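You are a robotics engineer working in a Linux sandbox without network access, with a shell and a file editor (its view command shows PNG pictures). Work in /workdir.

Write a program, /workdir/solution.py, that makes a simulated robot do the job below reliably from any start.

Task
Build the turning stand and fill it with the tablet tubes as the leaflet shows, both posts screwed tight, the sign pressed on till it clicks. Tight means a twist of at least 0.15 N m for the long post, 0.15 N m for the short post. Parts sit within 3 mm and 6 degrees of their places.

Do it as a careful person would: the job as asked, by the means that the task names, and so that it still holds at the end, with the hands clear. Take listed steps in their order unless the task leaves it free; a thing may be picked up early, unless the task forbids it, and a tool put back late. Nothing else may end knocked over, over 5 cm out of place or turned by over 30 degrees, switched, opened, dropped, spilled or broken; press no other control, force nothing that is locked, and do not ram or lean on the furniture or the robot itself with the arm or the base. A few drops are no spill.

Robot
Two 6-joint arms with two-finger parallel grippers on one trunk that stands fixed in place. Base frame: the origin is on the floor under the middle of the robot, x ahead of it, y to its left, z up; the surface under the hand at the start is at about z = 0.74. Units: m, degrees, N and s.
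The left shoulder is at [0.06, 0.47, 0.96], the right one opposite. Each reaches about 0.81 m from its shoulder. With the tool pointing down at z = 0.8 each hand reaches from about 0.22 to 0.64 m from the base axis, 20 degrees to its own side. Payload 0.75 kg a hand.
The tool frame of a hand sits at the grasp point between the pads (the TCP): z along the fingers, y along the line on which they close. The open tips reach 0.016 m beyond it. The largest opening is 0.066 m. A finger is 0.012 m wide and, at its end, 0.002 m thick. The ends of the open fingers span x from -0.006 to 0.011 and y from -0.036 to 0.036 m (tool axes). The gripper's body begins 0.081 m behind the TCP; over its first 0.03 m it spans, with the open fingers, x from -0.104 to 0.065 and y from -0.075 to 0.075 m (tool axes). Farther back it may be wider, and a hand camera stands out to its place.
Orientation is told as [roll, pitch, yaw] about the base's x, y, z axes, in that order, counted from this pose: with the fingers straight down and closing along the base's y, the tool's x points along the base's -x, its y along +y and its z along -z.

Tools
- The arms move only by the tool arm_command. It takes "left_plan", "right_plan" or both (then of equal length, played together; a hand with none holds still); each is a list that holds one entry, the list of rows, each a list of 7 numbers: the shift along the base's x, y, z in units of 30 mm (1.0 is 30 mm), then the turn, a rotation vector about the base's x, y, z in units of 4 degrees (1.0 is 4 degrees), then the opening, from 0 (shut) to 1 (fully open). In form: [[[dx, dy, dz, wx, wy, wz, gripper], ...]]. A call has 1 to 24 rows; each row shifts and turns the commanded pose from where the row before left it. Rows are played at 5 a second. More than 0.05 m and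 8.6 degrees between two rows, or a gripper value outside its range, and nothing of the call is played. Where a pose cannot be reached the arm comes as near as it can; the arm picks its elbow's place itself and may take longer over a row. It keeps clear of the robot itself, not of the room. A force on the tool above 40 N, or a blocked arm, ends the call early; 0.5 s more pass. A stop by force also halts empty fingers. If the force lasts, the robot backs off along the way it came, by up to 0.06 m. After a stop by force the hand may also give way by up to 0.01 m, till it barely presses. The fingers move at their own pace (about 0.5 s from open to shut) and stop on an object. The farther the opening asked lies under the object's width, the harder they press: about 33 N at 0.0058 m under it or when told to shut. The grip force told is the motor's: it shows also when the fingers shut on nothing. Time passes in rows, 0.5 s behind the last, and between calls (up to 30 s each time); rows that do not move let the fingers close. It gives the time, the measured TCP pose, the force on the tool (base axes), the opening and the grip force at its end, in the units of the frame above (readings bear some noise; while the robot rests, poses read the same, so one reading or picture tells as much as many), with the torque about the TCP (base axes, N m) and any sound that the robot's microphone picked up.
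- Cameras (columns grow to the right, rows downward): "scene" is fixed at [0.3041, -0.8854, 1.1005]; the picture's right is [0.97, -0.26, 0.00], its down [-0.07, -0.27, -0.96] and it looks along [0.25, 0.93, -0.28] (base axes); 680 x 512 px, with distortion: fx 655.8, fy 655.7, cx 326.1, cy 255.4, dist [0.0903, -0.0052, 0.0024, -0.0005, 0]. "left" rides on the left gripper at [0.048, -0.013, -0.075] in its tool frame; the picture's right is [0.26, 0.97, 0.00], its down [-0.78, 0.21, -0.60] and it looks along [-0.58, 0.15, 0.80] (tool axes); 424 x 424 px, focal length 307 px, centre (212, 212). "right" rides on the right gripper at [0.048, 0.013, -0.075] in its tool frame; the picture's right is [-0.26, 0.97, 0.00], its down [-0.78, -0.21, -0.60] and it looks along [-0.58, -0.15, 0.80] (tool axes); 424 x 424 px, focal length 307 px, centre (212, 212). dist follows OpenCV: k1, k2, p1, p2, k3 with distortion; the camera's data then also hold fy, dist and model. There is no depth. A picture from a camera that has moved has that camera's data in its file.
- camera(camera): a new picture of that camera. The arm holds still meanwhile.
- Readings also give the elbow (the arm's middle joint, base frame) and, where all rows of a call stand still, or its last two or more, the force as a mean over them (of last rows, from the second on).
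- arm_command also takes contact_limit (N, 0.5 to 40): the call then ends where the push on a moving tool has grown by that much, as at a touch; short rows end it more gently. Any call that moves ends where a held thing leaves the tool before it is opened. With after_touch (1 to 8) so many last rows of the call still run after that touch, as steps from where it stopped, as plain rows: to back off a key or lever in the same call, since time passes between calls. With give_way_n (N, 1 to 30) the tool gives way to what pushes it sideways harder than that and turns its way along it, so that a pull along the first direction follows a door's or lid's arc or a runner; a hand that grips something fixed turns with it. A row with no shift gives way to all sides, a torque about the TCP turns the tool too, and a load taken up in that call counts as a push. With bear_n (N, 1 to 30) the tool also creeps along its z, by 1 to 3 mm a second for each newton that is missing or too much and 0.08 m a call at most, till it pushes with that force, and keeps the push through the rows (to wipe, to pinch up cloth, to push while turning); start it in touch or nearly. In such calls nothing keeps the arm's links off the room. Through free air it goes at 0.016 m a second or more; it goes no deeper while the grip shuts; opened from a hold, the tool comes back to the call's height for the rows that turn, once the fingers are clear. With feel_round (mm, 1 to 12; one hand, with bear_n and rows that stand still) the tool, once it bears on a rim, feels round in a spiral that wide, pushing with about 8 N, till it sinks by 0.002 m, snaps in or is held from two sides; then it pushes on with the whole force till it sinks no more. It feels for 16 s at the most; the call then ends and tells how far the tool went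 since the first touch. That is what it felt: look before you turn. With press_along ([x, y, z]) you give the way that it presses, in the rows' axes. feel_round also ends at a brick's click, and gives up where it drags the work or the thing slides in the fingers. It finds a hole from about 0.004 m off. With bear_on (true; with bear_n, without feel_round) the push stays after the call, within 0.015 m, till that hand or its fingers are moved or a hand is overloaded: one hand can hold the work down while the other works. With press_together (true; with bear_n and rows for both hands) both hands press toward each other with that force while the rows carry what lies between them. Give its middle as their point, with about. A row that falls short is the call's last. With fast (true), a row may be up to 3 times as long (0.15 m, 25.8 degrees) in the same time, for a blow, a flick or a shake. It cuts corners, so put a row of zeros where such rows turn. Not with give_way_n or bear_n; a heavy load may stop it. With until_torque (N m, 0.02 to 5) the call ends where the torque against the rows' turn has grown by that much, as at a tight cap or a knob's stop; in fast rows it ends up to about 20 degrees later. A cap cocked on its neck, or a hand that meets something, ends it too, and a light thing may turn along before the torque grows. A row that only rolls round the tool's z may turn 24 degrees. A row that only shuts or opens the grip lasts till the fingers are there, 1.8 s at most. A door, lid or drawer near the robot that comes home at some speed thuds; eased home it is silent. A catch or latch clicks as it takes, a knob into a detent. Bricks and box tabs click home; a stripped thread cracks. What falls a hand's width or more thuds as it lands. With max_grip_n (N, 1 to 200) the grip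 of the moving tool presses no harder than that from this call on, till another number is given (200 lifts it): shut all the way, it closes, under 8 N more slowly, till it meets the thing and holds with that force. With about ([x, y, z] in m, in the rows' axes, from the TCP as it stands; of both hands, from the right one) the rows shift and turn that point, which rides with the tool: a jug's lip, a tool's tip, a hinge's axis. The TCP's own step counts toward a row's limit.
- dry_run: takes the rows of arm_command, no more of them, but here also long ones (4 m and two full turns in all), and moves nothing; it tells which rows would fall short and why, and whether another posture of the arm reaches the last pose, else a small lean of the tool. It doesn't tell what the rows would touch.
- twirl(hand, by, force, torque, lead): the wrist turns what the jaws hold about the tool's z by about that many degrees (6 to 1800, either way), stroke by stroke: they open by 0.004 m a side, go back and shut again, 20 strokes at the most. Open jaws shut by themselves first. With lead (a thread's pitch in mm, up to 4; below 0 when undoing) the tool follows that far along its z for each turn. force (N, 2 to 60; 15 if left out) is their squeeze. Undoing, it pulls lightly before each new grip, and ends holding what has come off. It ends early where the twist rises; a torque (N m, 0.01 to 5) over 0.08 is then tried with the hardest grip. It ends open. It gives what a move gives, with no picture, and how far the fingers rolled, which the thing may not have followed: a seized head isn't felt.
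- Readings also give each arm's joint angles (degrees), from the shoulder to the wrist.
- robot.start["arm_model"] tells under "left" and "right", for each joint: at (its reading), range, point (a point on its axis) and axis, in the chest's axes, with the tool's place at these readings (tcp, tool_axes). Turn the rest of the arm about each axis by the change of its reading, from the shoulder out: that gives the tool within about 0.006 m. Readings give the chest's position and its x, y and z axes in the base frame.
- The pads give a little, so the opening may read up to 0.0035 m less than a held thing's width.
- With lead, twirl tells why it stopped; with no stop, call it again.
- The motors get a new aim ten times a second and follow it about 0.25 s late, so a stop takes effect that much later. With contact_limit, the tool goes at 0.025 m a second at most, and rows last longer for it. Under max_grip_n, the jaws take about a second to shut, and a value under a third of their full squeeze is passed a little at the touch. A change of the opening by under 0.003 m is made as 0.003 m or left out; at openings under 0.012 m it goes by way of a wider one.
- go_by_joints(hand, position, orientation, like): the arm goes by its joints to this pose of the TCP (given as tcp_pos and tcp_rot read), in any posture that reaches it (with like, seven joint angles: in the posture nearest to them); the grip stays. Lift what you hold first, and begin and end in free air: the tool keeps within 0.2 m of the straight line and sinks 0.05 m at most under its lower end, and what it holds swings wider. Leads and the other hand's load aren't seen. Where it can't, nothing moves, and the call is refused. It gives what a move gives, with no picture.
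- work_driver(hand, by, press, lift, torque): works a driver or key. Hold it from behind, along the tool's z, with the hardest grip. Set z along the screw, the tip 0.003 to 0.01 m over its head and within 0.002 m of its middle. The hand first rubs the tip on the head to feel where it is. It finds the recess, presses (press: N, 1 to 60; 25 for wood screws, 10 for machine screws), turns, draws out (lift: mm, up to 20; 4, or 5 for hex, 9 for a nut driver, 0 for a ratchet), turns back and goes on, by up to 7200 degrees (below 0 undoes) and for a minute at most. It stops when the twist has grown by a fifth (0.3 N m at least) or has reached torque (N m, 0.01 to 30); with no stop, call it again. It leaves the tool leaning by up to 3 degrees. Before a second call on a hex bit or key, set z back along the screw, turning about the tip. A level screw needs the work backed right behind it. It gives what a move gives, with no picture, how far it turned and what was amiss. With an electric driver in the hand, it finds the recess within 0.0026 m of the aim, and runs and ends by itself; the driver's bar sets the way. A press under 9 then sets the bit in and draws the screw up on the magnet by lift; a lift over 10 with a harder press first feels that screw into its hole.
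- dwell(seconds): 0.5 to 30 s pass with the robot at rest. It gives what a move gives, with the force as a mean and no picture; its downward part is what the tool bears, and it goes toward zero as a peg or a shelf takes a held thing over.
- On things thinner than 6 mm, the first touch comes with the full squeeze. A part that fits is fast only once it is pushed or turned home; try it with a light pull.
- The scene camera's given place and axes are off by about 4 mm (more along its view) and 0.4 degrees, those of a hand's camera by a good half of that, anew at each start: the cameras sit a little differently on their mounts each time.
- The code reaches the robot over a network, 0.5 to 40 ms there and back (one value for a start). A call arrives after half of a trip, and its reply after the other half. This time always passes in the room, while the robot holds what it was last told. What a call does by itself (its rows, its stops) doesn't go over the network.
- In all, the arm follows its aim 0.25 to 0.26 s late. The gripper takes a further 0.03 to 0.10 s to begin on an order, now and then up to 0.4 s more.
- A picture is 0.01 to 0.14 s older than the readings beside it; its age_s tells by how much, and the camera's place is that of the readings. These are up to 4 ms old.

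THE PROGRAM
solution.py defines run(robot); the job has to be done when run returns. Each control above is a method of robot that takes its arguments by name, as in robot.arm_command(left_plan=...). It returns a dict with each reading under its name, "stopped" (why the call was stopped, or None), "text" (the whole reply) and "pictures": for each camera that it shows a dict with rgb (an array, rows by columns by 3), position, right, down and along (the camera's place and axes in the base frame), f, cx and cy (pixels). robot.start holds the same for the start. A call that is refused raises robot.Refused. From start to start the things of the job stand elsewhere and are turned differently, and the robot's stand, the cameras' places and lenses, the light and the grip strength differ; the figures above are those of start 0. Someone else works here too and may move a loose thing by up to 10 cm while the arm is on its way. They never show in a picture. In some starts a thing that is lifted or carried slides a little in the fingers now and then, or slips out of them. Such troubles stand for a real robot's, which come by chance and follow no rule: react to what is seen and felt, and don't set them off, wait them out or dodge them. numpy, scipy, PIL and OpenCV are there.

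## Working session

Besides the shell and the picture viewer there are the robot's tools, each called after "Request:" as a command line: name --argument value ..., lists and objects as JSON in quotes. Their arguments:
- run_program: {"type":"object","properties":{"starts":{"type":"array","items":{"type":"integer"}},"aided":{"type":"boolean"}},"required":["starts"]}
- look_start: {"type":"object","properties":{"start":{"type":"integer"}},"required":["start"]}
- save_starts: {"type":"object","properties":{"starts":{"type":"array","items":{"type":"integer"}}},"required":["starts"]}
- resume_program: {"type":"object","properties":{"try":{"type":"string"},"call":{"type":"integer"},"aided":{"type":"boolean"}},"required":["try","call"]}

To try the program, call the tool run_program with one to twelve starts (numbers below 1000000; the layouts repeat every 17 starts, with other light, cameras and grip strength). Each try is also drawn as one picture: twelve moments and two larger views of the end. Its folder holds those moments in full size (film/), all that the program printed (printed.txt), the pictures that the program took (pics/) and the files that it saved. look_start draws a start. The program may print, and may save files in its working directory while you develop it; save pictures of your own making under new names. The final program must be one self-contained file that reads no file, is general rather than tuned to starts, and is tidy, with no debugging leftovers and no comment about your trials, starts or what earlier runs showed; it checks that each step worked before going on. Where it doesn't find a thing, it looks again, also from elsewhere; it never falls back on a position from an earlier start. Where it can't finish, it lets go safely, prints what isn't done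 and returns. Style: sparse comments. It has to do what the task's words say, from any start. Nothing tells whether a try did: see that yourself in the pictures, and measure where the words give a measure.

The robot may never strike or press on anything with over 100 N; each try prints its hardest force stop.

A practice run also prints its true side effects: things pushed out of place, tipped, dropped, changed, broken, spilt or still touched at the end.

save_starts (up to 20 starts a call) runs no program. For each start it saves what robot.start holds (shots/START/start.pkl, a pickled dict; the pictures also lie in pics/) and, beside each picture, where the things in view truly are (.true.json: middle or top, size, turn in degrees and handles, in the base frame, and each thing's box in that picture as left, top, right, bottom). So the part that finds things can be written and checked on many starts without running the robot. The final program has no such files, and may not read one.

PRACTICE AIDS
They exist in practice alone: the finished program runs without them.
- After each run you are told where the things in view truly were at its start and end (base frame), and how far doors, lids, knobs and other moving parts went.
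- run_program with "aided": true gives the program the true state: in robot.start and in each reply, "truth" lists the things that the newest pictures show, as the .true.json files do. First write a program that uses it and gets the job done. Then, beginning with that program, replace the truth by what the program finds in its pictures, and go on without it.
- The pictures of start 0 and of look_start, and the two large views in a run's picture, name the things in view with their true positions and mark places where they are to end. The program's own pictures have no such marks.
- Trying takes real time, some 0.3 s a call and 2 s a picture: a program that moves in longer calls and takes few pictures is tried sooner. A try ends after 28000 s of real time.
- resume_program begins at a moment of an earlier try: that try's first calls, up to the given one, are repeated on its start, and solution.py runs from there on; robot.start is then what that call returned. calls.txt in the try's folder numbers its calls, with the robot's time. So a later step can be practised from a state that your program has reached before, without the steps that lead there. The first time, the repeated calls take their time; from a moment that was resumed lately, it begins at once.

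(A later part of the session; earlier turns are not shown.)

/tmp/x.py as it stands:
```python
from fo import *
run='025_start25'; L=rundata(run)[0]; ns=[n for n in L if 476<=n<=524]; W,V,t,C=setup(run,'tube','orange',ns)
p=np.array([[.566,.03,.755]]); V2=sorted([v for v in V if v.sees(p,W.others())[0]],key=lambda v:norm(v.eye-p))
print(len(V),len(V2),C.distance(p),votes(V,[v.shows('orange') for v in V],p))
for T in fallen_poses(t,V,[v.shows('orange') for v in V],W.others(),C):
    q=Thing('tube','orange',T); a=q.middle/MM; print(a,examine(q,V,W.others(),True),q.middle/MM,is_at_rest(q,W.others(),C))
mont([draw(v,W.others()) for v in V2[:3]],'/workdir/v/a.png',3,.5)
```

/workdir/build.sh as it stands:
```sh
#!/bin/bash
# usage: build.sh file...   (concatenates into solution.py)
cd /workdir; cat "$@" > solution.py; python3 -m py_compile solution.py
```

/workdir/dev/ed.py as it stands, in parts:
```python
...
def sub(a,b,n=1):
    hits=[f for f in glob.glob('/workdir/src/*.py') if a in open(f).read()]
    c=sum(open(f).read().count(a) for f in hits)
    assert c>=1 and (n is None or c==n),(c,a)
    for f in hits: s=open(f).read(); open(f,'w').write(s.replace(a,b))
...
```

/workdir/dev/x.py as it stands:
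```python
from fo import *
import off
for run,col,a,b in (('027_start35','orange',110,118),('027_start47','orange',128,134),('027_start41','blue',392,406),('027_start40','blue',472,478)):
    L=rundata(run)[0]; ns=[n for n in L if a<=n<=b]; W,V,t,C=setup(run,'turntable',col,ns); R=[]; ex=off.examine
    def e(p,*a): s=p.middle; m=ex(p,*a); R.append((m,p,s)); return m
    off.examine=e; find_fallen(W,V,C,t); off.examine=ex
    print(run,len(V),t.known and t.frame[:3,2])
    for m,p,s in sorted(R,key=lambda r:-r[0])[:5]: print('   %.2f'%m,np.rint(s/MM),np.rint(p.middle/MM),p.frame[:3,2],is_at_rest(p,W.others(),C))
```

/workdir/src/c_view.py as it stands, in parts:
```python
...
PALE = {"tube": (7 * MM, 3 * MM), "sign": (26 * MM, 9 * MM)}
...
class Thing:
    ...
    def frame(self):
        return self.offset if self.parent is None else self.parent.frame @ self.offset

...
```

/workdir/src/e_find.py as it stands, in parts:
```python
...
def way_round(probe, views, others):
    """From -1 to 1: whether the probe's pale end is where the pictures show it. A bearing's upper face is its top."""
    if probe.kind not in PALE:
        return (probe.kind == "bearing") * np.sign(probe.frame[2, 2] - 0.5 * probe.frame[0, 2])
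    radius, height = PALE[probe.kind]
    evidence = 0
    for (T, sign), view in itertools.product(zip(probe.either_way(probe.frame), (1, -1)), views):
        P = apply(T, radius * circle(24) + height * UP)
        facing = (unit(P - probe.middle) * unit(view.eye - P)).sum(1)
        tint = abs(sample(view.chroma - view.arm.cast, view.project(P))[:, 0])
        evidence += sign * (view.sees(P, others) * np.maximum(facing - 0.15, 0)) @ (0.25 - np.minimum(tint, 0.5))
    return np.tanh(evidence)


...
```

```bash
cd /workdir; cat src/c_view.py; cat dev/ed.py dev/trace.py
```

```text
# ---------------------------------------------------------------- the parts

CUP_RING = 45 * MM
CUPS = [CUP_RING * toward(a) for a in np.arange(5) * 72 * DEG]
# Upright cylinders in mm: x, y, radius, bottom, top, bore.
SHAPES = {
    "foot": [(0, 0, 70.2, 0, 14.5, 0), (0, 0, 6.1, 18, 64.6, 0), (0, 0, 3.8, 64.6, 76.5, 0)],
    "bearing": [(0, 0, 17.8, 0, 10, 6.3)],
    "turntable": [(0, 0, 66, 0, 3.2, 0), (0, 0, 12.6, 3.2, 37, 6.2)] + [(x / MM, y / MM, 17.6, 3.2, 21, 15.7) for x, y, _ in CUPS],
    "long post": [(0, 0, 12.4, 0, 90, 0), (0, 0, 5.9, 90, 126.7, 0), (0, 0, 3.8, 126.7, 138, 0)],
    "short post": [(0, 0, 12.4, 0, 75, 0), (0, 0, 5.9, 75, 88, 0)],
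    "sign": [(0, 0, 26, 0, 44, 0)],
    "tube": [(0, 0, 14.2, 2, 85, 0)],
}
# The white band under a tube's cap; radius and height of a circle on a tube's white bottom and the sign's yellow hem.
BAND = 70.9 * MM, 73.05 * MM
PALE = {"tube": (7 * MM, 3 * MM), "sign": (26 * MM, 9 * MM)}
# Where a part is held, in mm: its width there, the place along the fingers, the fingertips' height over its bottom.
GRIPS = {"foot": (12, 8, 24), "bearing": (36, 14, 1.5), "turntable": (25, 11, 24), "long post": (25, 6, 64),
         "short post": (25, 6, 51), "sign": (52, 6, 20), "tube": (29, 6, 58)}


class Thing:
    def __init__(self, kind, colour, offset=None):
        self.kind, self.colour = kind, colour
        self.name = f"{colour} {kind}"
        self.shape = np.array(SHAPES[kind]) * MM
        self.radius, self.length, self.height = self.shape[0, 2], self.shape[0, 4], self.shape[:, 4].max()
        self.girth, self.pad, self.tips = np.multiply(GRIPS[kind], MM)
        self.skin = np.vstack([r * circle(8 + int(r / (4 * MM))) + [x, y, z] for x, y, r, z0, z1, _ in self.shape
                               for z in np.linspace(z0, z1, 2 + int((z1 - z0) / 0.02))])
        self.gape = min(self.girth + (11 if kind == "tube" else 20) * MM, FULL_OPENING)
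        self.parent, self.offset, self.seats = None, offset, []
        self.missed, self.confirmed = 0, False
        self.turned, self.fast = 0, False
        self.last_seen = np.array([0.45, 0, TABLE])

    @property
    def known(self):
        return self.offset is not None

    @property
    def held(self):
        return isinstance(self.parent, Arm)

    @property
    def frame(self):
        return self.offset if self.parent is None else self.parent.frame @ self.offset

    @property
    def at(self):
        return self.frame[:3, 3]

    @property
    def middle(self):
        return apply(self.frame, self.length / 2 * UP)

    @property
    def lying(self):
        return self.frame[2, 2] < 0.7

    @property
    def angle(self):
        return heading(self.frame[:3, 2 if self.lying else 0])

    @property
    def headroom(self):
        """How far the hand has to rise from its grasp to be clear above it."""
        up = self.frame[2, :3]
        return ((self.skin - self.tips * UP) @ up).max() + self.lying * self.radius + 14 * MM

    def resting(self, middle, angle=0.0, lying=False):
        """A pose on the table."""
        if lying:
            return pose([*middle[:2], TABLE + self.radius], rz(angle) @ ry(np.pi / 2)) @ pose(-self.length / 2 * UP)
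        return pose([*middle[:2], TABLE], rz(angle))

    def either_way(self, T):
        return T, T @ pose((self.length + self.shape[0, 3]) * UP, ry(np.pi))

    def doubt(self, unsure):
        """A covariance from spreads along upright axes, or along the tool's for a thing in the hand."""
        axes = (inv(self.offset) @ pose(self.pad * UP) if self.held
                else inv(self.frame) @ pose(self.middle if self.lying else self.at))
        root = carry_twist(axes) * unsure
        root[5] *= self.kind == "turntable"
        return root @ root.T

    def distance(self, P):
        x, y, r, z0, z1, _ = self.shape.T[:, :, None]
        px, py, pz = local(self.frame, P).T
        return past_edge(np.hypot(px - x, py - y) - r, np.maximum(z0 - pz, pz - z1)).min(0)

    def hides(self, eye, P, grow):
        """Which points it hides from the eye, all in its own frame."""
        x, y, r, z0, z1, bore = self.shape.T[:, :, None]
        length = norm(P - eye, axis=1)
        dx, dy, dz = (P - eye).T / length + 1e-9
        flat = dx * dx + dy * dy
        mid = ((x - eye[0]) * dx + (y - eye[1]) * dy) / flat
        miss = (x - eye[0]) ** 2 + (y - eye[1]) ** 2 - mid * mid * flat
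        outer, inner = (np.sqrt(np.maximum(a * a - miss, 0) / flat) for a in (r + grow, (bore > 0) * (bore - grow)))
        a, b = (z0 - grow - eye[2]) / dz, (z1 + grow - eye[2]) / dz
        near = np.maximum(np.maximum(mid - outer, np.minimum(a, b)), 0)
        far = np.minimum(np.minimum(mid + outer, np.maximum(a, b)), length)
        return ((far > near) & ((near < mid - inner) | (far > mid + inner))).any(0)

    def outline(self, eye, gap):
        """Points on its visible edges with their tangents and outward directions, all in its own frame."""
        parts = []
        for x, y, r, z0, z1, bore in self.shape:
            rims = [(r, z1, 1)] + [(bore, z1, -1)] * int(bore > 0)
            rims += [(r, z0, 1)] * int(z0 < 3 * MM and self.kind not in ("foot", "turntable"))
            away = np.hypot(eye[0] - x, eye[1] - y)
            if self.kind == "tube" and np.ptp(BAND) * FOCAL * (away - r) > 1.2 * norm(eye - BAND[0] * UP) ** 2:
                rims += [(r, BAND[0], 1), (r, BAND[1], -1)]
            for radius, z, out in rims:
                count = int(np.clip(2 * np.pi * radius / (gap * norm(eye - [x, y, z])), 10, 80))
                ring = circle(count)
                parts.append(np.c_[radius * ring + [x, y, z], np.cross(UP, ring), out * ring])
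            if away > 1.1 * r:
                count = int(np.clip((z1 - z0) * away / (gap * norm(eye - [x, y, (z0 + z1) / 2]) ** 2), 1, 30))
                for side in (1, -1):
                    out = toward(heading(eye - [x, y, 0]) + side * np.arccos(r / away))
                    parts.append([[x + r * out[0], y + r * out[1], z0 + (z1 - z0) * (i + 0.5) / count, *UP, *out]
                                  for i in range(count)])
        parts = np.vstack(parts)
        return np.split(parts[~self.hides(eye, parts[:, :3], -0.2 * MM)], 3, axis=1)


def circle(count):
    a = np.arange(count) * 2 * np.pi / count
    return np.c_[np.cos(a), np.sin(a), 0 * a]


# ---------------------------------------------------------------- pictures

FOCAL, CENTRE, SIZE = 307.0, 211.5, 424
OPPONENT = np.float32([[0.33, 0.34, 0.33], [1.2, -1.2, 0], [0.5, 0.5, -1]])
# Colours as log(red / green) and log(red / blue): the table's, and lower and upper bounds.
WOOD = np.float32([0.16, 0.4])
GREY = (-0.17, -0.28), (0.08, 0.16)
COLOURS = {"orange": ((0.18, 0.66), (0.8, 4)), "blue": ((-4, -4), (-0.2, -0.5)), "red": ((0.65, 0.5), (4, 4)),
           "brass": ((-0.05, 0.58), (0.35, 4)), "wood": ((0.05, 0.19), (0.28, 0.63)), "black": GREY, "white": GREY}
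WIDTHS = (0.7, 1.5, 3, 6)
TRIALS = np.r_[np.zeros((1, 6)), np.random.default_rng(0).normal(size=(300, 6))]
Fit = collections.namedtuple("Fit", "frame match count info pull")


def sample(image, uv):
    flat = uv.reshape(-1, 2).astype(np.float32)
    grid = np.pad(flat, ((0, 256 - len(flat) % 256), (0, 0))).reshape(-1, 256, 2)
    values = cv2.remap(image, grid, None, cv2.INTER_LINEAR)
    return values.reshape(-1, *image.shape[2:])[:len(flat)].reshape(uv.shape[:-1] + image.shape[2:])


def blur(image, sigma):
    return cv2.GaussianBlur(image, (0, 0), sigma)


def doubled(n):
    return np.stack([n[..., 0] ** 2 - n[..., 1] ** 2, 2 * n[..., 0] * n[..., 1]], -1)


def colour_cast(views):
    """How a camera tints the table's wood, which fills most of its pictures."""
    tint = np.vstack([view.chroma[(view.open > 0) & (view.rgb.mean(2) > 40)] for view in views]) - WOOD
    return np.median(tint[(abs(tint) < (0.16, 0.3)).all(1)], 0)


class View:
    """A hand camera's picture."""

    def __init__(self, arm, rgb):
        self.arm, self.q, self.width, self.rgb = arm, arm.q, arm.width, np.asarray(rgb)
        smooth = blur(self.rgb.astype(np.float32), 0.7)
        self.chroma = np.log((smooth[..., :1] + 6) / (smooth[..., 1:] + 6))
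        self.linear = smooth ** 2.2
        gy, gx = np.gradient(smooth @ OPPONENT.T / (blur(smooth.mean(2), 8)[..., None] + 15), axis=(0, 1))
        xx, xy, yy = (gx * gx).sum(2), (gx * gy).sum(2), (gy * gy).sum(2)
        self.grain = np.dstack([xx - yy, 2 * xy]) / (xx + yy + 0.04 ** 2)[..., None]
        self.place()

    def place(self):
        self.tool, lens = self.arm.true(self.q), self.arm.lens()
        self.frame = self.tool @ lens
        self.eye = self.frame[:3, 3]
        fingers = np.zeros((SIZE, SIZE), np.uint8)
        for side in (1, -1):
            corners = local(lens, np.array([(x, side * (self.width / 2 + y), z) for z, *xs, thick in FINGER
                                            for x in xs for y in (0, thick)]))
            uv = corners[:, :2] / np.maximum(corners[:, 2:], 2 * MM) * FOCAL + CENTRE
            cv2.fillConvexPoly(fingers, cv2.convexHull(uv.astype(np.int32)), 1)
        self.open = np.pad(1 - cv2.dilate(fingers, np.ones((11, 11)))[3:-3, 3:-3], 3)

    def project(self, P):
        c = local(self.frame, P)
        return np.clip(c[..., :2] / np.maximum(c[..., 2:], 1e-6), -5, 5) * FOCAL + CENTRE

    def rays(self, uv):
        return unit(np.c_[(uv - CENTRE) / FOCAL, np.ones(len(uv))] @ self.frame[:3, :3].T)

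    @functools.lru_cache(12)
    def smeared(self, width):
        return blur(self.grain, width) * float(np.hypot(1, width / 1.5))

    def shows(self, colour):
        return (cv2.inRange(self.chroma - self.arm.cast, *COLOURS[colour]) > 0) * self.open

    def table(self):
        return cv2.medianBlur(self.shows("wood"), 9) * self.open

    def foreign(self, things):
        """Where the picture shows neither the table nor one of the things."""
        mask = np.zeros((SIZE, SIZE), np.uint8)
        for thing in things:
            for x, y, r, z0, z1, _ in thing.shape:
                rims = apply(thing.frame, np.vstack([(r + 3 * MM) * circle(16) + [x, y, z] for z in (z0, z1)]))
                if local(self.frame, rims)[:, 2].min() > 0:
                    cv2.fillConvexPoly(mask, cv2.convexHull(self.project(rims).astype(np.int32)), 1)
        return (self.open - self.table()) * (1 - cv2.dilate(mask, np.ones((7, 7))))

    def sees(self, P, others=()):
        uv = self.project(P)
        between_pads = abs(local(self.tool, P)[:, 1]) < self.width / 2 + 1.5 * MM
        seen = (sample(self.open, uv) > 0.5) | (between_pads & (self.width > 0.02) & (abs(uv - CENTRE).max(1) < CENTRE - 3))
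        for other in others:
            T = other.frame
            middle = apply(T, other.height / 2 * UP) - self.eye
            near = seen & (norm(np.cross(P - self.eye, middle), axis=1)
                           < (other.radius + other.height / 2) * norm(P - self.eye, axis=1))
            if near.any():
                seen[near] = ~other.hides(local(T, self.eye), local(T, P[near]), 1.5 * MM)
        return seen

    def outline(self, thing, T, others=(), gap=3.5):
        """The thing's visible edge points, their pixels and outward normals."""
        P, along, out = thing.outline(local(T, self.eye), gap / FOCAL)
        seen = self.sees(apply(T, P), others)
        uv, ahead, beyond = (self.project(apply(T, (P + 1e-4 * d)[seen])) for d in (0, along, out))
        n = unit(ahead - uv) @ [[0, 1], [-1, 0]]
        return P[seen], uv, n * np.sign((n * (beyond - uv)).sum(1, keepdims=True))

    def flow(self, T, P):
        """Pixel motion of a thing's points for each part of a twist in its own frame."""
        W = apply(T, P)
        slope = np.stack([self.project(W + 1e-6 * e) - self.project(W) for e in T[:3, :3].T], -1) / 1e-6
        return np.concatenate([slope, np.cross(P[:, None], slope)], -1)

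    def edges(self, uv, n, reach):
        """Distance along each normal to the best edge near by, and how well that edge runs along the outline."""
        s = np.arange(-reach - 2, reach + 2.1, 0.5)
        line = uv[:, None] + s[:, None] * n[:, None]
        profile = sum(sample(self.linear, line + k * (n @ [[0, 1], [-1, 0]])[:, None]) for k in (-1.2, 0, 1.2))
        profile = profile / np.sqrt(profile.mean(1, keepdims=True) + 1000) @ OPPONENT.T
        g = norm(profile[:, 3:] - profile[:, :-3], axis=2)
        s = (s[3:] + s[:-3]) / 2
        score = (g[:, 1:-1] >= g[:, :-2]) * (g[:, 1:-1] > g[:, 2:]) * np.sqrt(g[:, 1:-1]) * np.exp(-(s[1:-1] / reach) ** 2 / 2)
        i, k = score.argmax(1) + 1, np.arange(len(uv))
        a, b, c = g[k, i - 1], g[k, i], g[k, i + 1]
        offset = s[i] + 0.25 * np.clip((a - c) / np.minimum(a - 2 * b + c, -1e-6), -1, 1)
        sure = (sample(self.grain, uv + offset[:, None] * n) * doubled(n)).sum(1)
        return offset, np.clip(sure, 0, 1) * (score.max(1) > 0)

    def fit(self, thing, T, cov, others):
        """Fits the outline of a thing believed at T. Returns a Fit, or None where too little of it shows."""
        P, uv, n = self.outline(thing, T, others)
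        if len(P) < 12:
            return None
        values, vectors = np.linalg.eigh(cov)
        root = vectors * np.sqrt(np.maximum(values, 0))
        flow = self.flow(T, P) @ root
        pixels = np.sqrt((np.einsum("ki,kij->kj", n, flow) ** 2).sum(1).mean())
        x, scale, few = np.zeros(6), 1.3, slice(None, None, 1 + len(P) // 100)
        while scale * pixels > 1:
            grain = self.smeared(min(WIDTHS, key=lambda w: abs(w - scale * pixels / 4)))
            trials = x + scale * TRIALS
            moved = uv[few] + np.tensordot(trials, flow[few], (1, 2))
            score = (sample(grain, moved) * doubled(n[few])).sum(2).mean(1)
            x, scale = trials[np.argmax(score - 0.008 * (trials ** 2).sum(1))], scale / 2
        for reach in (2.5, 1.5):
            moved = T @ nudge(root @ x)
            P, uv, n = self.outline(thing, moved, others)
            if len(P) < 12:
                return None
            per_mm = MM * FOCAL / norm(apply(moved, P) - self.eye, axis=1)
            offset, sure = self.edges(uv, n, np.hypot(reach, 0.5 * per_mm.mean()))
            slope = np.einsum("ki,kij->kj", n, self.flow(moved, P))
            offset = offset + slope @ root @ x
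            # The picture as a whole may be shifted, and its edges may look a little swollen.
            flaws = np.c_[0.3 * n, 0.3 + 0.15 * per_mm]
            A, y = np.c_[slope @ root, flaws], np.r_[x, 0, 0, 0]
            for tolerance in (reach, 1.2, 1.0, 1.0):
                close = sure / (1 + ((offset - A @ y) / np.hypot(tolerance, 0.3 * per_mm)) ** 4)
                weight = close / (0.5 + close.sum() / 60)
                y = np.linalg.solve(A.T * weight @ A + np.eye(9), A.T * weight @ offset)
            x = y[:6]
        A = np.c_[slope, offset]
        mixed = A.T * weight @ flaws
        sums = A.T * weight @ A - mixed @ np.linalg.solve(flaws.T * weight @ flaws + np.eye(3), mixed.T)
        return Fit(T @ nudge(root @ x), close.mean(), len(P), sums[:6, :6], sums[:6, 6])
import glob
def sub(a,b,n=1):
    hits=[f for f in glob.glob('/workdir/src/*.py') if a in open(f).read()]
    c=sum(open(f).read().count(a) for f in hits)
    assert c>=1 and (n is None or c==n),(c,a)
    for f in hits: s=open(f).read(); open(f,'w').write(s.replace(a,b))
def block(a,b,new):
    """replace from marker a up to (not including) marker b; b=None: to the end of file"""
    hits=[f for f in glob.glob('/workdir/src/*.py') if a in open(f).read()]
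    assert len(hits)==1,(hits,a)
    s=open(hits[0]).read(); assert s.count(a)==1,a; i=s.index(a); j=len(s) if b is None else s.index(b,i+1)
    open(hits[0],'w').write(s[:i]+new+s[j:])


import pickle,sys,time,traceback
np.set_printoptions(precision=1,suppress=True,linewidth=200,floatmode='fixed',sign=' ')
_S=dict(t=0,n=0,truth=None,pic=None,depth=0,fits=[])
def say(*a): print('%4.0f #%d'%(_S['t'],_S['n']),' '*_S['depth'],*a,file=open('log.txt','a'))
class _Spy:
    def __init__(s,r): s.r=r; s.start=r.start; s.Refused=r.Refused; _dump('start',{},r.start)
    def __getattr__(s,k):
        def f(**kw):
            r=getattr(s.r,k)(**kw); _S['n']+=1; _S['t']=r.get('t',_S['t'])
            if k=='camera': _S['truth']=r.get('truth')
            if r.get('stopped') or r.get('heard'): say('   >>',str(r.get('stopped'))[:110],'heard',r.get('heard'))
            _dump(k,kw,r); return r
        return f
def _dump(k,kw,r):
    with open('calls.pkl','ab') as f: pickle.dump((k,kw,{a:b for a,b in r.items() if a!='pictures'}),f)
def _nm(a):
    if isinstance(a,Thing): return a.name+(str(_S['job'].world.things.index(a)) if a.kind=='tube' else '')
    if isinstance(a,Arm): return a.side
    if isinstance(a,Stance): return '%s tilt %.0f cost %.1f'%(a.arm.side,np.arctan2(-a.hold[2,0],-a.hold[2,2])/DEG,a.cost)
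    if isinstance(a,Seat): return '->%s %s'%(a.parent and a.parent.name,a.frame[:3,3]/MM)
    return ''
def _wrap(c,k):
    g=getattr(c,k)
    def f(s,*a,**kw):
        _S['job']=s; say(k,*map(_nm,a)); _S['depth']+=1
        try: return g(s,*a,**kw)
        except Setback as e:
            if not getattr(e,'said',0): e.said=1; say('SETBACK',e)
            raise
        finally: _S['depth']-=1
    setattr(c,k,f)
for _k in 'survey carry take put insert let_go shift place_foot mount fill spin screw press get_clear search look_from'.split():
    if hasattr(Job,_k): _wrap(Job,_k)
_fit=View.fit
def _f(s,t,*a):
    r=_fit(s,t,*a)
    if r: _S['fits'].append((t,r.match,r.count))
    return r
View.fit=_f
def _true(t):
    c=[x for x in _S['truth'] or [] if t.kind in x['name'] and (t.colour in x['name'] or t.kind not in('tube','turntable'))]
    m=apply(t.frame,t.height/2*UP)
    if not c: return None
    x=min(c,key=lambda x:norm(m-x['centre'])); return (m-x['centre'])/MM,x['tilt']
_look=Hands.look
def _l(s,arm,*needed):
    _S['fits']=[]; before={t:t.frame for t in s.world.others()}
    try: return _look(s,arm,*needed)
    finally:
        F={t:(m,c) for t,m,c in _S['fits']}; load=s.load_of(arm); out=[]
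        for t in dict.fromkeys([*needed,*([load] if load else []),*[t for t in F if F[t][0]<=.27+1.3/F[t][1]**.5 and F[t][1]>=30]]):
            if not t.known: continue
            e=_true(t); out.append('%s %s d%.1f %s'%(_nm(t),'%.2f/%d'%F[t] if t in F else '-',norm(t.at-before[t][:3,3])/MM,'err%s tilt %s/%.1f'%(*e,np.arccos(min(t.frame[2,2],1))/DEG) if e else ''))
        say('look',arm.side[0],len(F),'|'.join(out))
        with open('looks.pkl','ab') as f: pickle.dump((_S['n'],arm.side,arm.q,arm.width,arm.errors.copy(),[(t.kind,t.colour,t.frame) for t in s.world.others()]),f)
Hands.look=_l
_line=Arm.line
def _ln(s,T,*a,**k):
    r=_line(s,T,*a,**k)
    if k.get('learn')==False: say('line err',(s.frame-T)[:3,3]/MM,'F',s.force,'w %.1f'%(s.width/MM))
    return r
Arm.line=_ln
_roll=Arm.roll
def _rl(s,*a,**k):
    r=_roll(s,*a,**k); say('roll %.0f tw %.2f'%(s.q[5]/DEG,s.twist),s.force,'w %.1f'%(s.width/MM)); return r
Arm.roll=_rl
_al=Hands.align
def _align(s,arm,target,tol,needed,load=None):
    point=load.offset[:3,3] if load else np.zeros(3); E=[]; f=arm.follow
    def g(*a,**k):
        point=load.offset[:3,3] if load else np.zeros(3)
        if not E: E.append((apply(arm.frame,point)-apply(target(),point))/MM)
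        r=f(*a,**k); E.append((apply(arm.frame,point)-apply(target(),point))/MM); return r
    arm.follow=g
    try: return _al(s,arm,target,tol,needed,load)
    finally:
        del arm.follow; say('align',len(E),*E[:1],*E[-1:])
Hands.align=_align
_wput=Tracker.put
def _wp(s,t,*a):
    k=t.known; _wput(s,t,*a)
    if not k and _S['job'].planner: say('found',_nm(t),t.middle/MM,'pitch %.0f'%(np.arccos(np.clip(t.frame[2,2],-1,1))/DEG),'angle %.0f'%(t.angle/DEG),t.parent and t.parent.name,_true(t))
Tracker.put=_wp
_sv=Hands.survey
def _survey(s):
    _S['job']=s; _sv(s); pickle.dump((s.planner.clutter.gaps.astype(np.float32),s.planner.clutter.front),open('clutter.pkl','wb'))
Job.survey=_survey
_run=run
def run(robot):
    t0=time.process_time(); spy=_Spy(robot)
    try: _run(spy)
    except Exception: say(traceback.format_exc()); raise
    finally: say('END cpu %.0f'%(time.process_time()-t0))
```

```bash
cd /workdir/dev; cat > e.py <<'EOF'
from ed import *
sub('''    """From -1 to 1: whether the probe's pale end is where the pictures show it. A bearing's upper face is its top."""
    if probe.kind not in PALE:
        return (probe.kind == "bearing") * np.sign(probe.frame[2, 2] - 0.5 * probe.frame[0, 2])
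''','''    """What speaks for the probe being this way round: mostly, that its pale end is where the pictures show it."""
    if probe.kind == "turntable":
        return 4 * probe.frame[2, 2]
    if probe.kind not in PALE:
        return (probe.kind == "bearing") * np.sign(probe.frame[2, 2] - 0.5 * probe.frame[0, 2])
''')
EOF
grep -c "What speaks" ../src/e_find.py || python3 e.py; sed -n 72,88p ../src/e_find.py; timeout 500 python3 x.py
```

```text
0

def way_round(probe, views, others):
    """What speaks for the probe being this way round: mostly, that its pale end is where the pictures show it."""
    if probe.kind == "turntable":
        return 4 * probe.frame[2, 2]
    if probe.kind not in PALE:
        return (probe.kind == "bearing") * np.sign(probe.frame[2, 2] - 0.5 * probe.frame[0, 2])
    radius, height = PALE[probe.kind]
    evidence = 0
    for (T, sign), view in itertools.product(zip(probe.either_way(probe.frame), (1, -1)), views):
        P = apply(T, radius * circle(24) + height * UP)
        facing = (unit(P - probe.middle) * unit(view.eye - P)).sum(1)
        tint = abs(sample(view.chroma - view.arm.cast, view.project(P))[:, 0])
        evidence += sign * (view.sees(P, others) * np.maximum(facing - 0.15, 0)) @ (0.25 - np.minimum(tint, 0.5))
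    return np.tanh(evidence)


027_start35 3 [-0.00  0.23  0.97]
   0.58 [ 347.00   19.00  759.00] [ 348.00   19.00  760.00] [ 0.00 -0.23 -0.97] False
   0.58 [ 348.00   21.00  758.00] [ 348.00   19.00  760.00] [ 0.00 -0.23 -0.97] False
   0.58 [ 353.00   27.00  742.00] [ 348.00   19.00  758.00] [-0.02 -0.25 -0.97] False
   0.49 [ 348.00   21.00  758.00] [ 348.00   19.00  758.00] [-0.00  0.23  0.97] False
   0.49 [ 353.00   27.00  742.00] [ 348.00   19.00  758.00] [-0.00  0.23  0.97] False
027_start47 3 [ 0.05  0.21  0.98]
   0.53 [ 392.00  144.00  742.00] [ 391.00  148.00  755.00] [-0.14 -0.14 -0.98] False
   0.53 [ 390.00  148.00  758.00] [ 391.00  148.00  757.00] [ 0.05  0.21  0.98] False
   0.48 [ 390.00  148.00  758.00] [ 391.00  148.00  759.00] [-0.12 -0.19 -0.97] False
   0.39 [ 262.00  173.00  810.00] [ 249.00  168.00  825.00] [ 0.98  0.00 -0.20] True
   0.31 [ 713.00 -143.00  751.00] [ 699.00 -144.00  734.00] [ 0.51  0.00  0.86] True
027_start41 7 [-0.08 -0.01 -1.00]
   0.52 [ 596.00   81.00  742.00] [ 581.00   85.00  772.00] [-0.08 -0.01 -1.00] False
   0.31 [ 234.00  131.00  768.00] [ 237.00  128.00  782.00] [ 0.99 -0.00 -0.12] False
   0.24 [ 439.00 -481.00  772.00] [ 441.00 -481.00  767.00] [-0.03 -0.32  0.95] False
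   0.23 [ 725.00 -161.00  761.00] [ 714.00 -159.00  745.00] [ 0.71 -0.08  0.70] False
   0.20 [ 297.00 -109.00  781.00] [ 295.00 -110.00  782.00] [-0.99 -0.11 -0.12] False
027_start40 3 [ 0.51 -0.10  0.86]
   0.54 [ 241.00  131.00  779.00] [ 240.00  131.00  776.00] [ 0.51 -0.10  0.86] False
   0.53 [ 241.00  131.00  777.00] [ 240.00  131.00  776.00] [ 0.51 -0.10  0.86] False
   0.49 [ 245.00  120.00  742.00] [ 240.00  130.00  774.00] [ 0.50 -0.09  0.86] False
   0.46 [ 241.00  131.00  779.00] [ 243.00  130.00  782.00] [-0.52  0.01 -0.86] False
   0.45 [ 241.00  131.00  777.00] [ 244.00  130.00  783.00] [-0.52 -0.02 -0.85] False
```

```bash
cd /workdir; ./build.sh src/*.py; wc -l solution.py; python3 -m pyflakes solution.py 2>&1 | head; grep -n "open(\|truth\|pickle\|print(" solution.py; python3 - <<'EOF'
import ast,re,collections
s=open('solution.py').read(); t=ast.parse(s)
names=set()
for n in ast.walk(t):
    if isinstance(n,(ast.FunctionDef,ast.ClassDef)): names.add(n.name)
    if isinstance(n,ast.Name) and isinstance(n.ctx,ast.Store): names.add(n.id)
    if isinstance(n,ast.Attribute) and isinstance(n.ctx,ast.Store): names.add(n.attr)
    if isinstance(n,ast.arg): names.add(n.arg)
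print([n for n in names if len(re.findall(r'\b'+n+r'\b',s))<2])
print(max(map(len,s.splitlines())))
EOF
cp -r src /tmp/src_028; df -h /workdir | tail -1; du -sh runs
```

```text
1770 solution.py
python3.13: No module named pyflakes
1750:                print("Setback:", setback)
1768:            print("Setback:", setback)
1770:    print("Not done: " + "; ".join(undone) if undone else "The stand is built and filled.")
['run']
143
/dev/vda        252G  5.4G   76G   7% /
3.4G	runs
```

Request:
run_program --starts '[48,49,50,51,52,53]' --aided false

```text
start 48: the program ran to its end; ended at 1180 s after 745 calls; force stops 0; side effects: none; picture: runs/028_start48/film.png
truly, at the start (base frame, m): stand foot middle [0.45, 0.055, 0.778], turned -89.0 degrees; brass bearing middle [0.528, 0.435, 0.745], turned 49.0 degrees; orange turntable middle [0.367, 0.229, 0.759], turned -12.0 degrees; orange tablet tube middle [0.491, -0.373, 0.782], turned 81.0 degrees; orange tablet tube middle [0.335, 0.063, 0.782], turned -88.0 degrees; orange tablet tube middle [0.297, -0.054, 0.782], turned -102.0 degrees; orange tablet tube middle [0.633, -0.076, 0.782], turned 118.0 degrees; orange tablet tube middle [0.562, 0.062, 0.782], turned 30.0 degrees; blue turntable middle [0.575, 0.227, 0.759], turned 19.0 degrees; blue tablet tube middle [0.473, -0.113, 0.782], turned 95.0 degrees; blue tablet tube middle [0.391, -0.272, 0.782], turned -97.0 degrees; blue tablet tube middle [0.427, -0.144, 0.782], turned 85.0 degrees; blue tablet tube middle [0.529, -0.138, 0.782], turned 159.0 degrees; blue tablet tube middle [0.564, -0.252, 0.782], turned 9.0 degrees; long post middle [0.6, 0.374, 0.809], turned -56.0 degrees; short post middle [0.344, 0.403, 0.784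], turned -98.0 degrees
truly, at the end (base frame, m): stand foot middle [0.364, 0.055, 0.778], turned -89.0 degrees; orange turntable middle [0.364, 0.055, 0.787], turned -13.0 degrees; orange tablet tube middle [0.354, 0.012, 0.815], turned -143.0 degrees; orange tablet tube middle [0.398, 0.084, 0.815], turned -142.0 degrees; orange tablet tube middle [0.32, 0.052, 0.815], turned -75.0 degrees; orange tablet tube middle [0.402, 0.032, 0.815], turned -155.0 degrees; orange tablet tube middle [0.347, 0.096, 0.815], turned -3.0 degrees; blue turntable middle [0.365, 0.055, 0.915], turned 80.0 degrees; blue tablet tube middle [0.37, 0.011, 0.943], turned 155.0 degrees; blue tablet tube middle [0.334, 0.088, 0.943], turned 95.0 degrees; blue tablet tube middle [0.409, 0.047, 0.943], turned -166.0 degrees; blue tablet tube middle [0.325, 0.036, 0.943], turned 149.0 degrees; blue tablet tube middle [0.386, 0.095, 0.943], turned -136.0 degrees; long post middle [0.364, 0.055, 0.875], turned -99.0 degrees; short post middle [0.364, 0.055, 0.979], turned -126.0 degrees; round offer sign middle [0.364, 0.055, 1.031], turned 124.0 degrees
Setback: the black foot is not where it was
The stand is built and filled.

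start 49: the program ran to its end; ended at 1186 s after 757 calls; force stops 0; side effects: none; picture: runs/028_start49/film.png
truly, at the start (base frame, m): stand foot middle [0.41, 0.084, 0.778], turned 86.0 degrees; brass bearing middle [0.257, 0.318, 0.745], turned -137.0 degrees; orange turntable middle [0.372, 0.351, 0.759], turned -97.0 degrees; orange tablet tube middle [0.265, -0.117, 0.782], turned -16.0 degrees; orange tablet tube middle [0.334, -0.043, 0.782], turned -48.0 degrees; orange tablet tube middle [0.485, -0.032, 0.782], turned 148.0 degrees; orange tablet tube middle [0.362, -0.274, 0.782], turned -131.0 degrees; orange tablet tube middle [0.566, -0.118, 0.782], turned 94.0 degrees; blue turntable middle [0.555, 0.348, 0.759], turned 78.0 degrees; blue tablet tube middle [0.531, 0.095, 0.782], turned -148.0 degrees; blue tablet tube middle [0.5, -0.11, 0.782], turned 86.0 degrees; blue tablet tube middle [0.548, 0.162, 0.782], turned 47.0 degrees; blue tablet tube middle [0.447, -0.087, 0.782], turned 79.0 degrees; blue tablet tube middle [0.281, 0.127, 0.782], turned 153.0 degrees; long post middle [0.53, 0.505, 0.809], turned -93.0 degrees; short post middle [0.282, 0.205, 0.784], turned -176.0 degrees
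truly, at the end (base frame, m): stand foot middle [0.366, 0.087, 0.778], turned 88.0 degrees; orange turntable middle [0.366, 0.088, 0.787], turned 160.0 degrees; orange tablet tube middle [0.41, 0.087, 0.815], turned -147.0 degrees; orange tablet tube middle [0.38, 0.13, 0.815], turned -119.0 degrees; orange tablet tube middle [0.33, 0.115, 0.815], turned 89.0 degrees; orange tablet tube middle [0.329, 0.062, 0.815], turned -45.0 degrees; orange tablet tube middle [0.378, 0.044, 0.815], turned -161.0 degrees; blue turntable middle [0.366, 0.088, 0.915], turned 41.0 degrees; blue tablet tube middle [0.396, 0.054, 0.944], turned -177.0 degrees; blue tablet tube middle [0.322, 0.098, 0.944], turned 86.0 degrees; blue tablet tube middle [0.407, 0.105, 0.944], turned -47.0 degrees; blue tablet tube middle [0.344, 0.049, 0.944], turned 113.0 degrees; blue tablet tube middle [0.362, 0.132, 0.944], turned 93.0 degrees; long post middle [0.366, 0.087, 0.876], turned -157.0 degrees; short post middle [0.366, 0.087, 0.979], turned 145.0 degrees; round offer sign middle [0.366, 0.087, 1.031], turned -6.0 degrees
The stand is built and filled.

start 50: the program ran to its end; ended at 1348 s after 898 calls; force stops 0; side effects: none; picture: runs/028_start50/film.png
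truly, at the start (base frame, m): stand foot middle [0.51, -0.077, 0.778], turned 84.0 degrees; brass bearing middle [0.572, 0.407, 0.745], turned -130.0 degrees; orange turntable middle [0.397, 0.176, 0.759], turned -93.0 degrees; orange tablet tube middle [0.527, -0.211, 0.782], turned -122.0 degrees; orange tablet tube middle [0.554, -0.267, 0.782], turned -140.0 degrees; orange tablet tube middle [0.437, -0.441, 0.782], turned -72.0 degrees; orange tablet tube middle [0.355, -0.244, 0.782], turned -110.0 degrees; orange tablet tube middle [0.413, -0.288, 0.782], turned 140.0 degrees; blue turntable middle [0.667, 0.182, 0.759], turned -84.0 degrees; blue tablet tube middle [0.344, -0.018, 0.782], turned 154.0 degrees; blue tablet tube middle [0.586, -0.439, 0.782], turned 128.0 degrees; blue tablet tube middle [0.486, 0.063, 0.782], turned -161.0 degrees; blue tablet tube middle [0.449, -0.229, 0.782], turned 160.0 degrees; blue tablet tube middle [0.369, -0.471, 0.782], turned -175.0 degrees; long post middle [0.532, 0.288, 0.809], turned -99.0 degrees; short post middle [0.458, 0.284, 0.784], turned -95.0 degrees
truly, at the end (base frame, m): stand foot middle [0.415, -0.119, 0.778], turned 78.0 degrees; orange turntable middle [0.415, -0.12, 0.787], turned -169.0 degrees; orange tablet tube middle [0.397, -0.16, 0.815], turned -84.0 degrees; orange tablet tube middle [0.454, -0.098, 0.815], turned -51.0 degrees; orange tablet tube middle [0.448, -0.15, 0.815], turned -72.0 degrees; orange tablet tube middle [0.371, -0.114, 0.815], turned 149.0 degrees; orange tablet tube middle [0.406, -0.076, 0.815], turned -179.0 degrees; blue turntable middle [0.415, -0.119, 0.915], turned -41.0 degrees; blue tablet tube middle [0.386, -0.153, 0.944], turned -147.0 degrees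; blue tablet tube middle [0.438, -0.158, 0.944], turned -123.0 degrees; blue tablet tube middle [0.374, -0.102, 0.944], turned 160.0 degrees; blue tablet tube middle [0.419, -0.074, 0.944], turned 173.0 degrees; blue tablet tube middle [0.46, -0.109, 0.944], turned -161.0 degrees; long post middle [0.415, -0.119, 0.876], turned -74.0 degrees; short post middle [0.415, -0.119, 0.979], turned -114.0 degrees; round offer sign middle [0.415, -0.119, 1.031], turned -44.0 degrees
The stand is built and filled.

start 51: the program ran to its end; ended at 1189 s after 752 calls; force stops 0; side effects: none; picture: runs/028_start51/film.png
truly, at the start (base frame, m): stand foot middle [0.512, 0.004, 0.778], turned -90.0 degrees; brass bearing middle [0.497, 0.395, 0.745], turned -158.0 degrees; orange turntable middle [0.398, 0.285, 0.759], turned 85.0 degrees; orange tablet tube middle [0.625, -0.204, 0.782], turned 158.0 degrees; orange tablet tube middle [0.358, -0.178, 0.782], turned 165.0 degrees; orange tablet tube middle [0.41, -0.347, 0.782], turned -58.0 degrees; orange tablet tube middle [0.408, -0.115, 0.782], turned -83.0 degrees; orange tablet tube middle [0.331, -0.265, 0.782], turned 0.0 degrees; blue turntable middle [0.568, 0.207, 0.759], turned 90.0 degrees; blue tablet tube middle [0.508, -0.246, 0.782], turned 18.0 degrees; blue tablet tube middle [0.483, -0.105, 0.782], turned 172.0 degrees; blue tablet tube middle [0.625, -0.137, 0.782], turned 23.0 degrees; blue tablet tube middle [0.598, -0.345, 0.782], turned 9.0 degrees; blue tablet tube middle [0.446, -0.418, 0.782], turned -82.0 degrees; long post middle [0.537, 0.311, 0.809], turned -123.0 degrees; short post middle [0.652, 0.403, 0.784], turned 75.0 degrees
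truly, at the end (base frame, m): stand foot middle [0.377, 0.086, 0.778], turned -103.0 degrees; orange turntable middle [0.377, 0.086, 0.787], turned -135.0 degrees; orange tablet tube middle [0.338, 0.066, 0.815], turned 163.0 degrees; orange tablet tube middle [0.384, 0.042, 0.815], turned -45.0 degrees; orange tablet tube middle [0.346, 0.118, 0.815], turned -86.0 degrees; orange tablet tube middle [0.398, 0.127, 0.815], turned 92.0 degrees; orange tablet tube middle [0.422, 0.079, 0.815], turned -129.0 degrees; blue turntable middle [0.377, 0.087, 0.915], turned -95.0 degrees; blue tablet tube middle [0.366, 0.13, 0.944], turned -96.0 degrees; blue tablet tube middle [0.415, 0.111, 0.944], turned 23.0 degrees; blue tablet tube middle [0.411, 0.058, 0.944], turned 98.0 degrees; blue tablet tube middle [0.36, 0.046, 0.944], turned 63.0 degrees; blue tablet tube middle [0.332, 0.09, 0.944], turned -88.0 degrees; long post middle [0.377, 0.086, 0.876], turned -146.0 degrees; short post middle [0.377, 0.086, 0.979], turned 26.0 degrees; round offer sign middle [0.377, 0.086, 1.031], turned -127.0 degrees
The stand is built and filled.

start 52: the program ran to its end; ended at 1209 s after 821 calls; force stops 0; side effects: none; picture: runs/028_start52/film.png
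truly, at the start (base frame, m): stand foot middle [0.409, -0.106, 0.778], turned 97.0 degrees; brass bearing middle [0.635, 0.362, 0.745], turned 178.0 degrees; orange turntable middle [0.32, 0.161, 0.759], turned -87.0 degrees; orange tablet tube middle [0.35, -0.232, 0.782], turned 117.0 degrees; orange tablet tube middle [0.451, -0.482, 0.782], turned -180.0 degrees; orange tablet tube middle [0.264, -0.262, 0.782], turned 162.0 degrees; orange tablet tube middle [0.565, -0.217, 0.782], turned -171.0 degrees; orange tablet tube middle [0.286, -0.32, 0.782], turned -12.0 degrees; blue turntable middle [0.535, 0.108, 0.759], turned -25.0 degrees; blue tablet tube middle [0.347, -0.425, 0.782], turned 75.0 degrees; blue tablet tube middle [0.43, -0.345, 0.782], turned 122.0 degrees; blue tablet tube middle [0.426, -0.267, 0.782], turned 60.0 degrees; blue tablet tube middle [0.355, -0.376, 0.782], turned 1.0 degrees; blue tablet tube middle [0.548, -0.11, 0.782], turned -149.0 degrees; long post middle [0.464, 0.335, 0.809], turned -109.0 degrees; short post middle [0.273, 0.368, 0.784], turned -34.0 degrees
truly, at the end (base frame, m): stand foot middle [0.327, -0.051, 0.778], turned 98.0 degrees; orange turntable middle [0.327, -0.051, 0.787], turned -108.0 degrees; orange tablet tube middle [0.285, -0.037, 0.815], turned -175.0 degrees; orange tablet tube middle [0.371, -0.038, 0.815], turned 174.0 degrees; orange tablet tube middle [0.301, -0.088, 0.815], turned 71.0 degrees; orange tablet tube middle [0.327, -0.006, 0.815], turned 149.0 degrees; orange tablet tube middle [0.354, -0.087, 0.815], turned -43.0 degrees; blue turntable middle [0.328, -0.051, 0.915], turned -55.0 degrees; blue tablet tube middle [0.291, -0.076, 0.943], turned 39.0 degrees; blue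 tablet tube middle [0.292, -0.023, 0.943], turned 0.0 degrees; blue tablet tube middle [0.341, -0.094, 0.943], turned 97.0 degrees; blue tablet tube middle [0.373, -0.051, 0.943], turned -42.0 degrees; long post middle [0.327, -0.051, 0.875], turned -110.0 degrees; short post middle [0.327, -0.051, 0.979], turned -24.0 degrees; round offer sign middle [0.327, -0.051, 1.031], turned 168.0 degrees; small lutein bottle middle [0.394, 0.52, 0.782], turned -125.0 degrees
The stand is built and filled.

start 53: the program ran to its end; ended at 1457 s after 894 calls; force stops 0; side effects: none; picture: runs/028_start53/film.png
truly, at the start (base frame, m): stand foot middle [0.489, -0.146, 0.778], turned -92.0 degrees; brass bearing middle [0.367, 0.205, 0.745], turned 88.0 degrees; orange turntable middle [0.426, 0.064, 0.759], turned 76.0 degrees; orange tablet tube middle [0.465, -0.353, 0.782], turned 161.0 degrees; orange tablet tube middle [0.3, -0.407, 0.782], turned 178.0 degrees; orange tablet tube middle [0.317, -0.105, 0.782], turned 145.0 degrees; orange tablet tube middle [0.498, -0.427, 0.782], turned -116.0 degrees; orange tablet tube middle [0.648, -0.241, 0.782], turned 151.0 degrees; blue turntable middle [0.62, 0.064, 0.759], turned 122.0 degrees; blue tablet tube middle [0.373, -0.265, 0.782], turned -76.0 degrees; blue tablet tube middle [0.32, -0.286, 0.782], turned 120.0 degrees; blue tablet tube middle [0.373, -0.075, 0.782], turned -116.0 degrees; blue tablet tube middle [0.577, -0.269, 0.782], turned 80.0 degrees; blue tablet tube middle [0.488, -0.279, 0.782], turned 159.0 degrees; long post middle [0.601, 0.23, 0.809], turned -98.0 degrees; short post middle [0.726, 0.257, 0.784], turned -179.0 degrees
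truly, at the end (base frame, m): stand foot middle [0.339, 0.055, 0.778], turned -78.0 degrees; orange turntable middle [0.339, 0.055, 0.787], turned 146.0 degrees; orange tablet tube middle [0.365, 0.092, 0.815], turned -38.0 degrees; orange tablet tube middle [0.383, 0.042, 0.815], turned -115.0 degrees; orange tablet tube middle [0.341, 0.01, 0.815], turned -100.0 degrees; orange tablet tube middle [0.298, 0.039, 0.815], turned 164.0 degrees; orange tablet tube middle [0.312, 0.091, 0.815], turned 126.0 degrees; blue turntable middle [0.339, 0.055, 0.915], turned -51.0 degrees; blue tablet tube middle [0.383, 0.058, 0.944], turned 41.0 degrees; blue tablet tube middle [0.35, 0.099, 0.944], turned -7.0 degrees; blue tablet tube middle [0.3, 0.08, 0.944], turned 123.0 degrees; blue tablet tube middle [0.355, 0.014, 0.944], turned 167.0 degrees; blue tablet tube middle [0.304, 0.027, 0.944], turned 161.0 degrees; long post middle [0.339, 0.055, 0.876], turned -118.0 degrees; short post middle [0.339, 0.055, 0.979], turned 136.0 degrees; round offer sign middle [0.339, 0.055, 1.031], turned -82.0 degrees
Setback: the orange turntable slipped out
Setback: the orange turntable slipped out
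The stand is built and filled.
```

View /workdir/runs/028_start53/film.png

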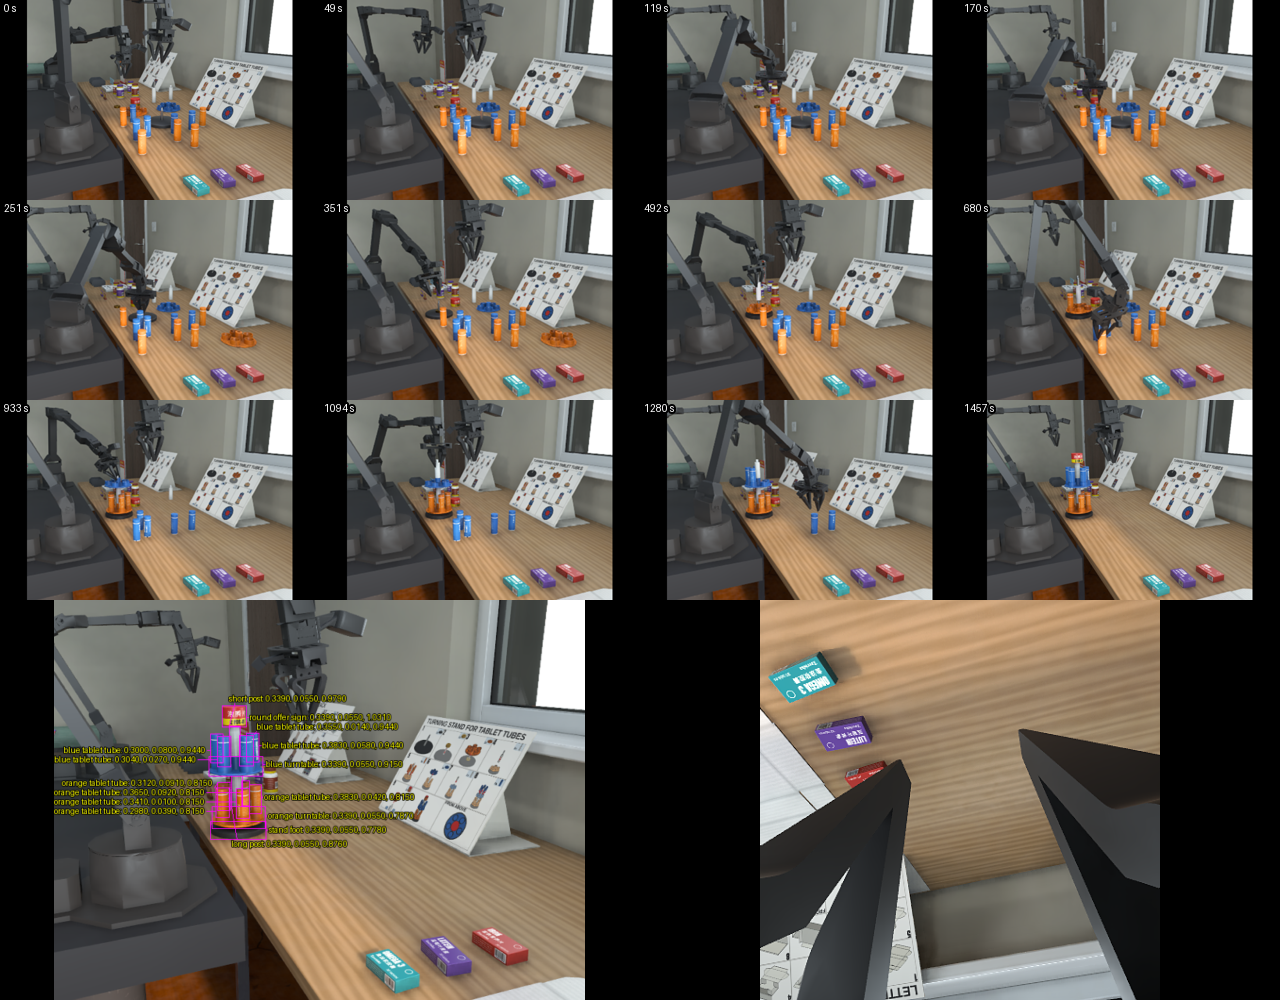

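View /workdir/start0/pics/000_scene.png

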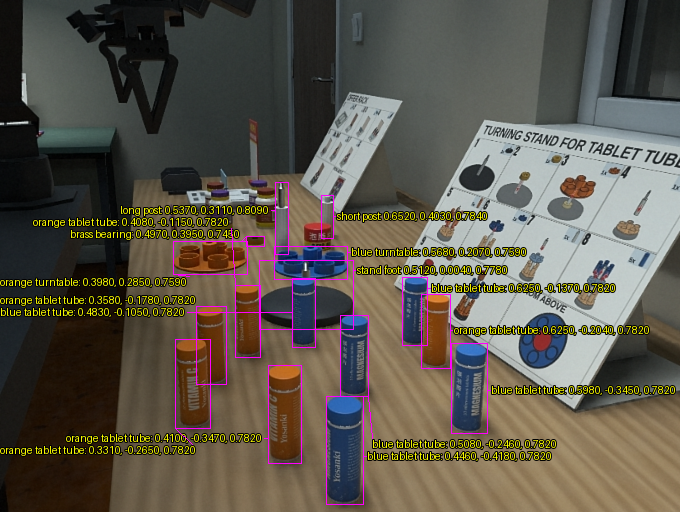

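```bash
cd /workdir; ls runs/028_start53; head -20 runs/028_start53/calls.txt; grep -v "^ *[0-9]* " runs/028_start53/calls.txt | head; cut -c1-200 runs/028_start53/calls.txt | sed -n 150,175p
```

```text
calls.txt
film
film.png
pics
printed.txt
solution.py
1 0.1 s camera
2 0.9 s go_by_joints
3 6.3 s arm_command
4 7.0 s arm_command
5 7.0 s camera
6 7.8 s go_by_joints
7 10.6 s arm_command
8 14.9 s arm_command
9 15.0 s camera
10 19.4 s arm_command
11 19.4 s camera
12 24.1 s arm_command
13 24.1 s camera
14 26.7 s arm_command
15 26.7 s camera
16 29.7 s arm_command
17 29.8 s camera
18 34.4 s arm_command
19 34.4 s camera
20 38.4 s arm_command
150 304.4 s arm_command
151 304.4 s camera
152 306.8 s arm_command
153 306.8 s camera
154 310.4 s arm_command
155 310.5 s camera
156 312.8 s arm_command
157 312.9 s camera
158 314.9 s arm_command
159 314.9 s camera
160 317.3 s arm_command
161 319.7 s arm_command
162 319.7 s camera
163 323.5 s arm_command
164 323.5 s camera
165 326.0 s arm_command
166 326.0 s camera
167 328.1 s arm_command
168 328.1 s camera
169 329.4 s arm_command
170 330.4 s arm_command
171 330.4 s camera
172 332.9 s arm_command
173 338.0 s arm_command
174 340.4 s arm_command
175 342.5 s arm_command
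```

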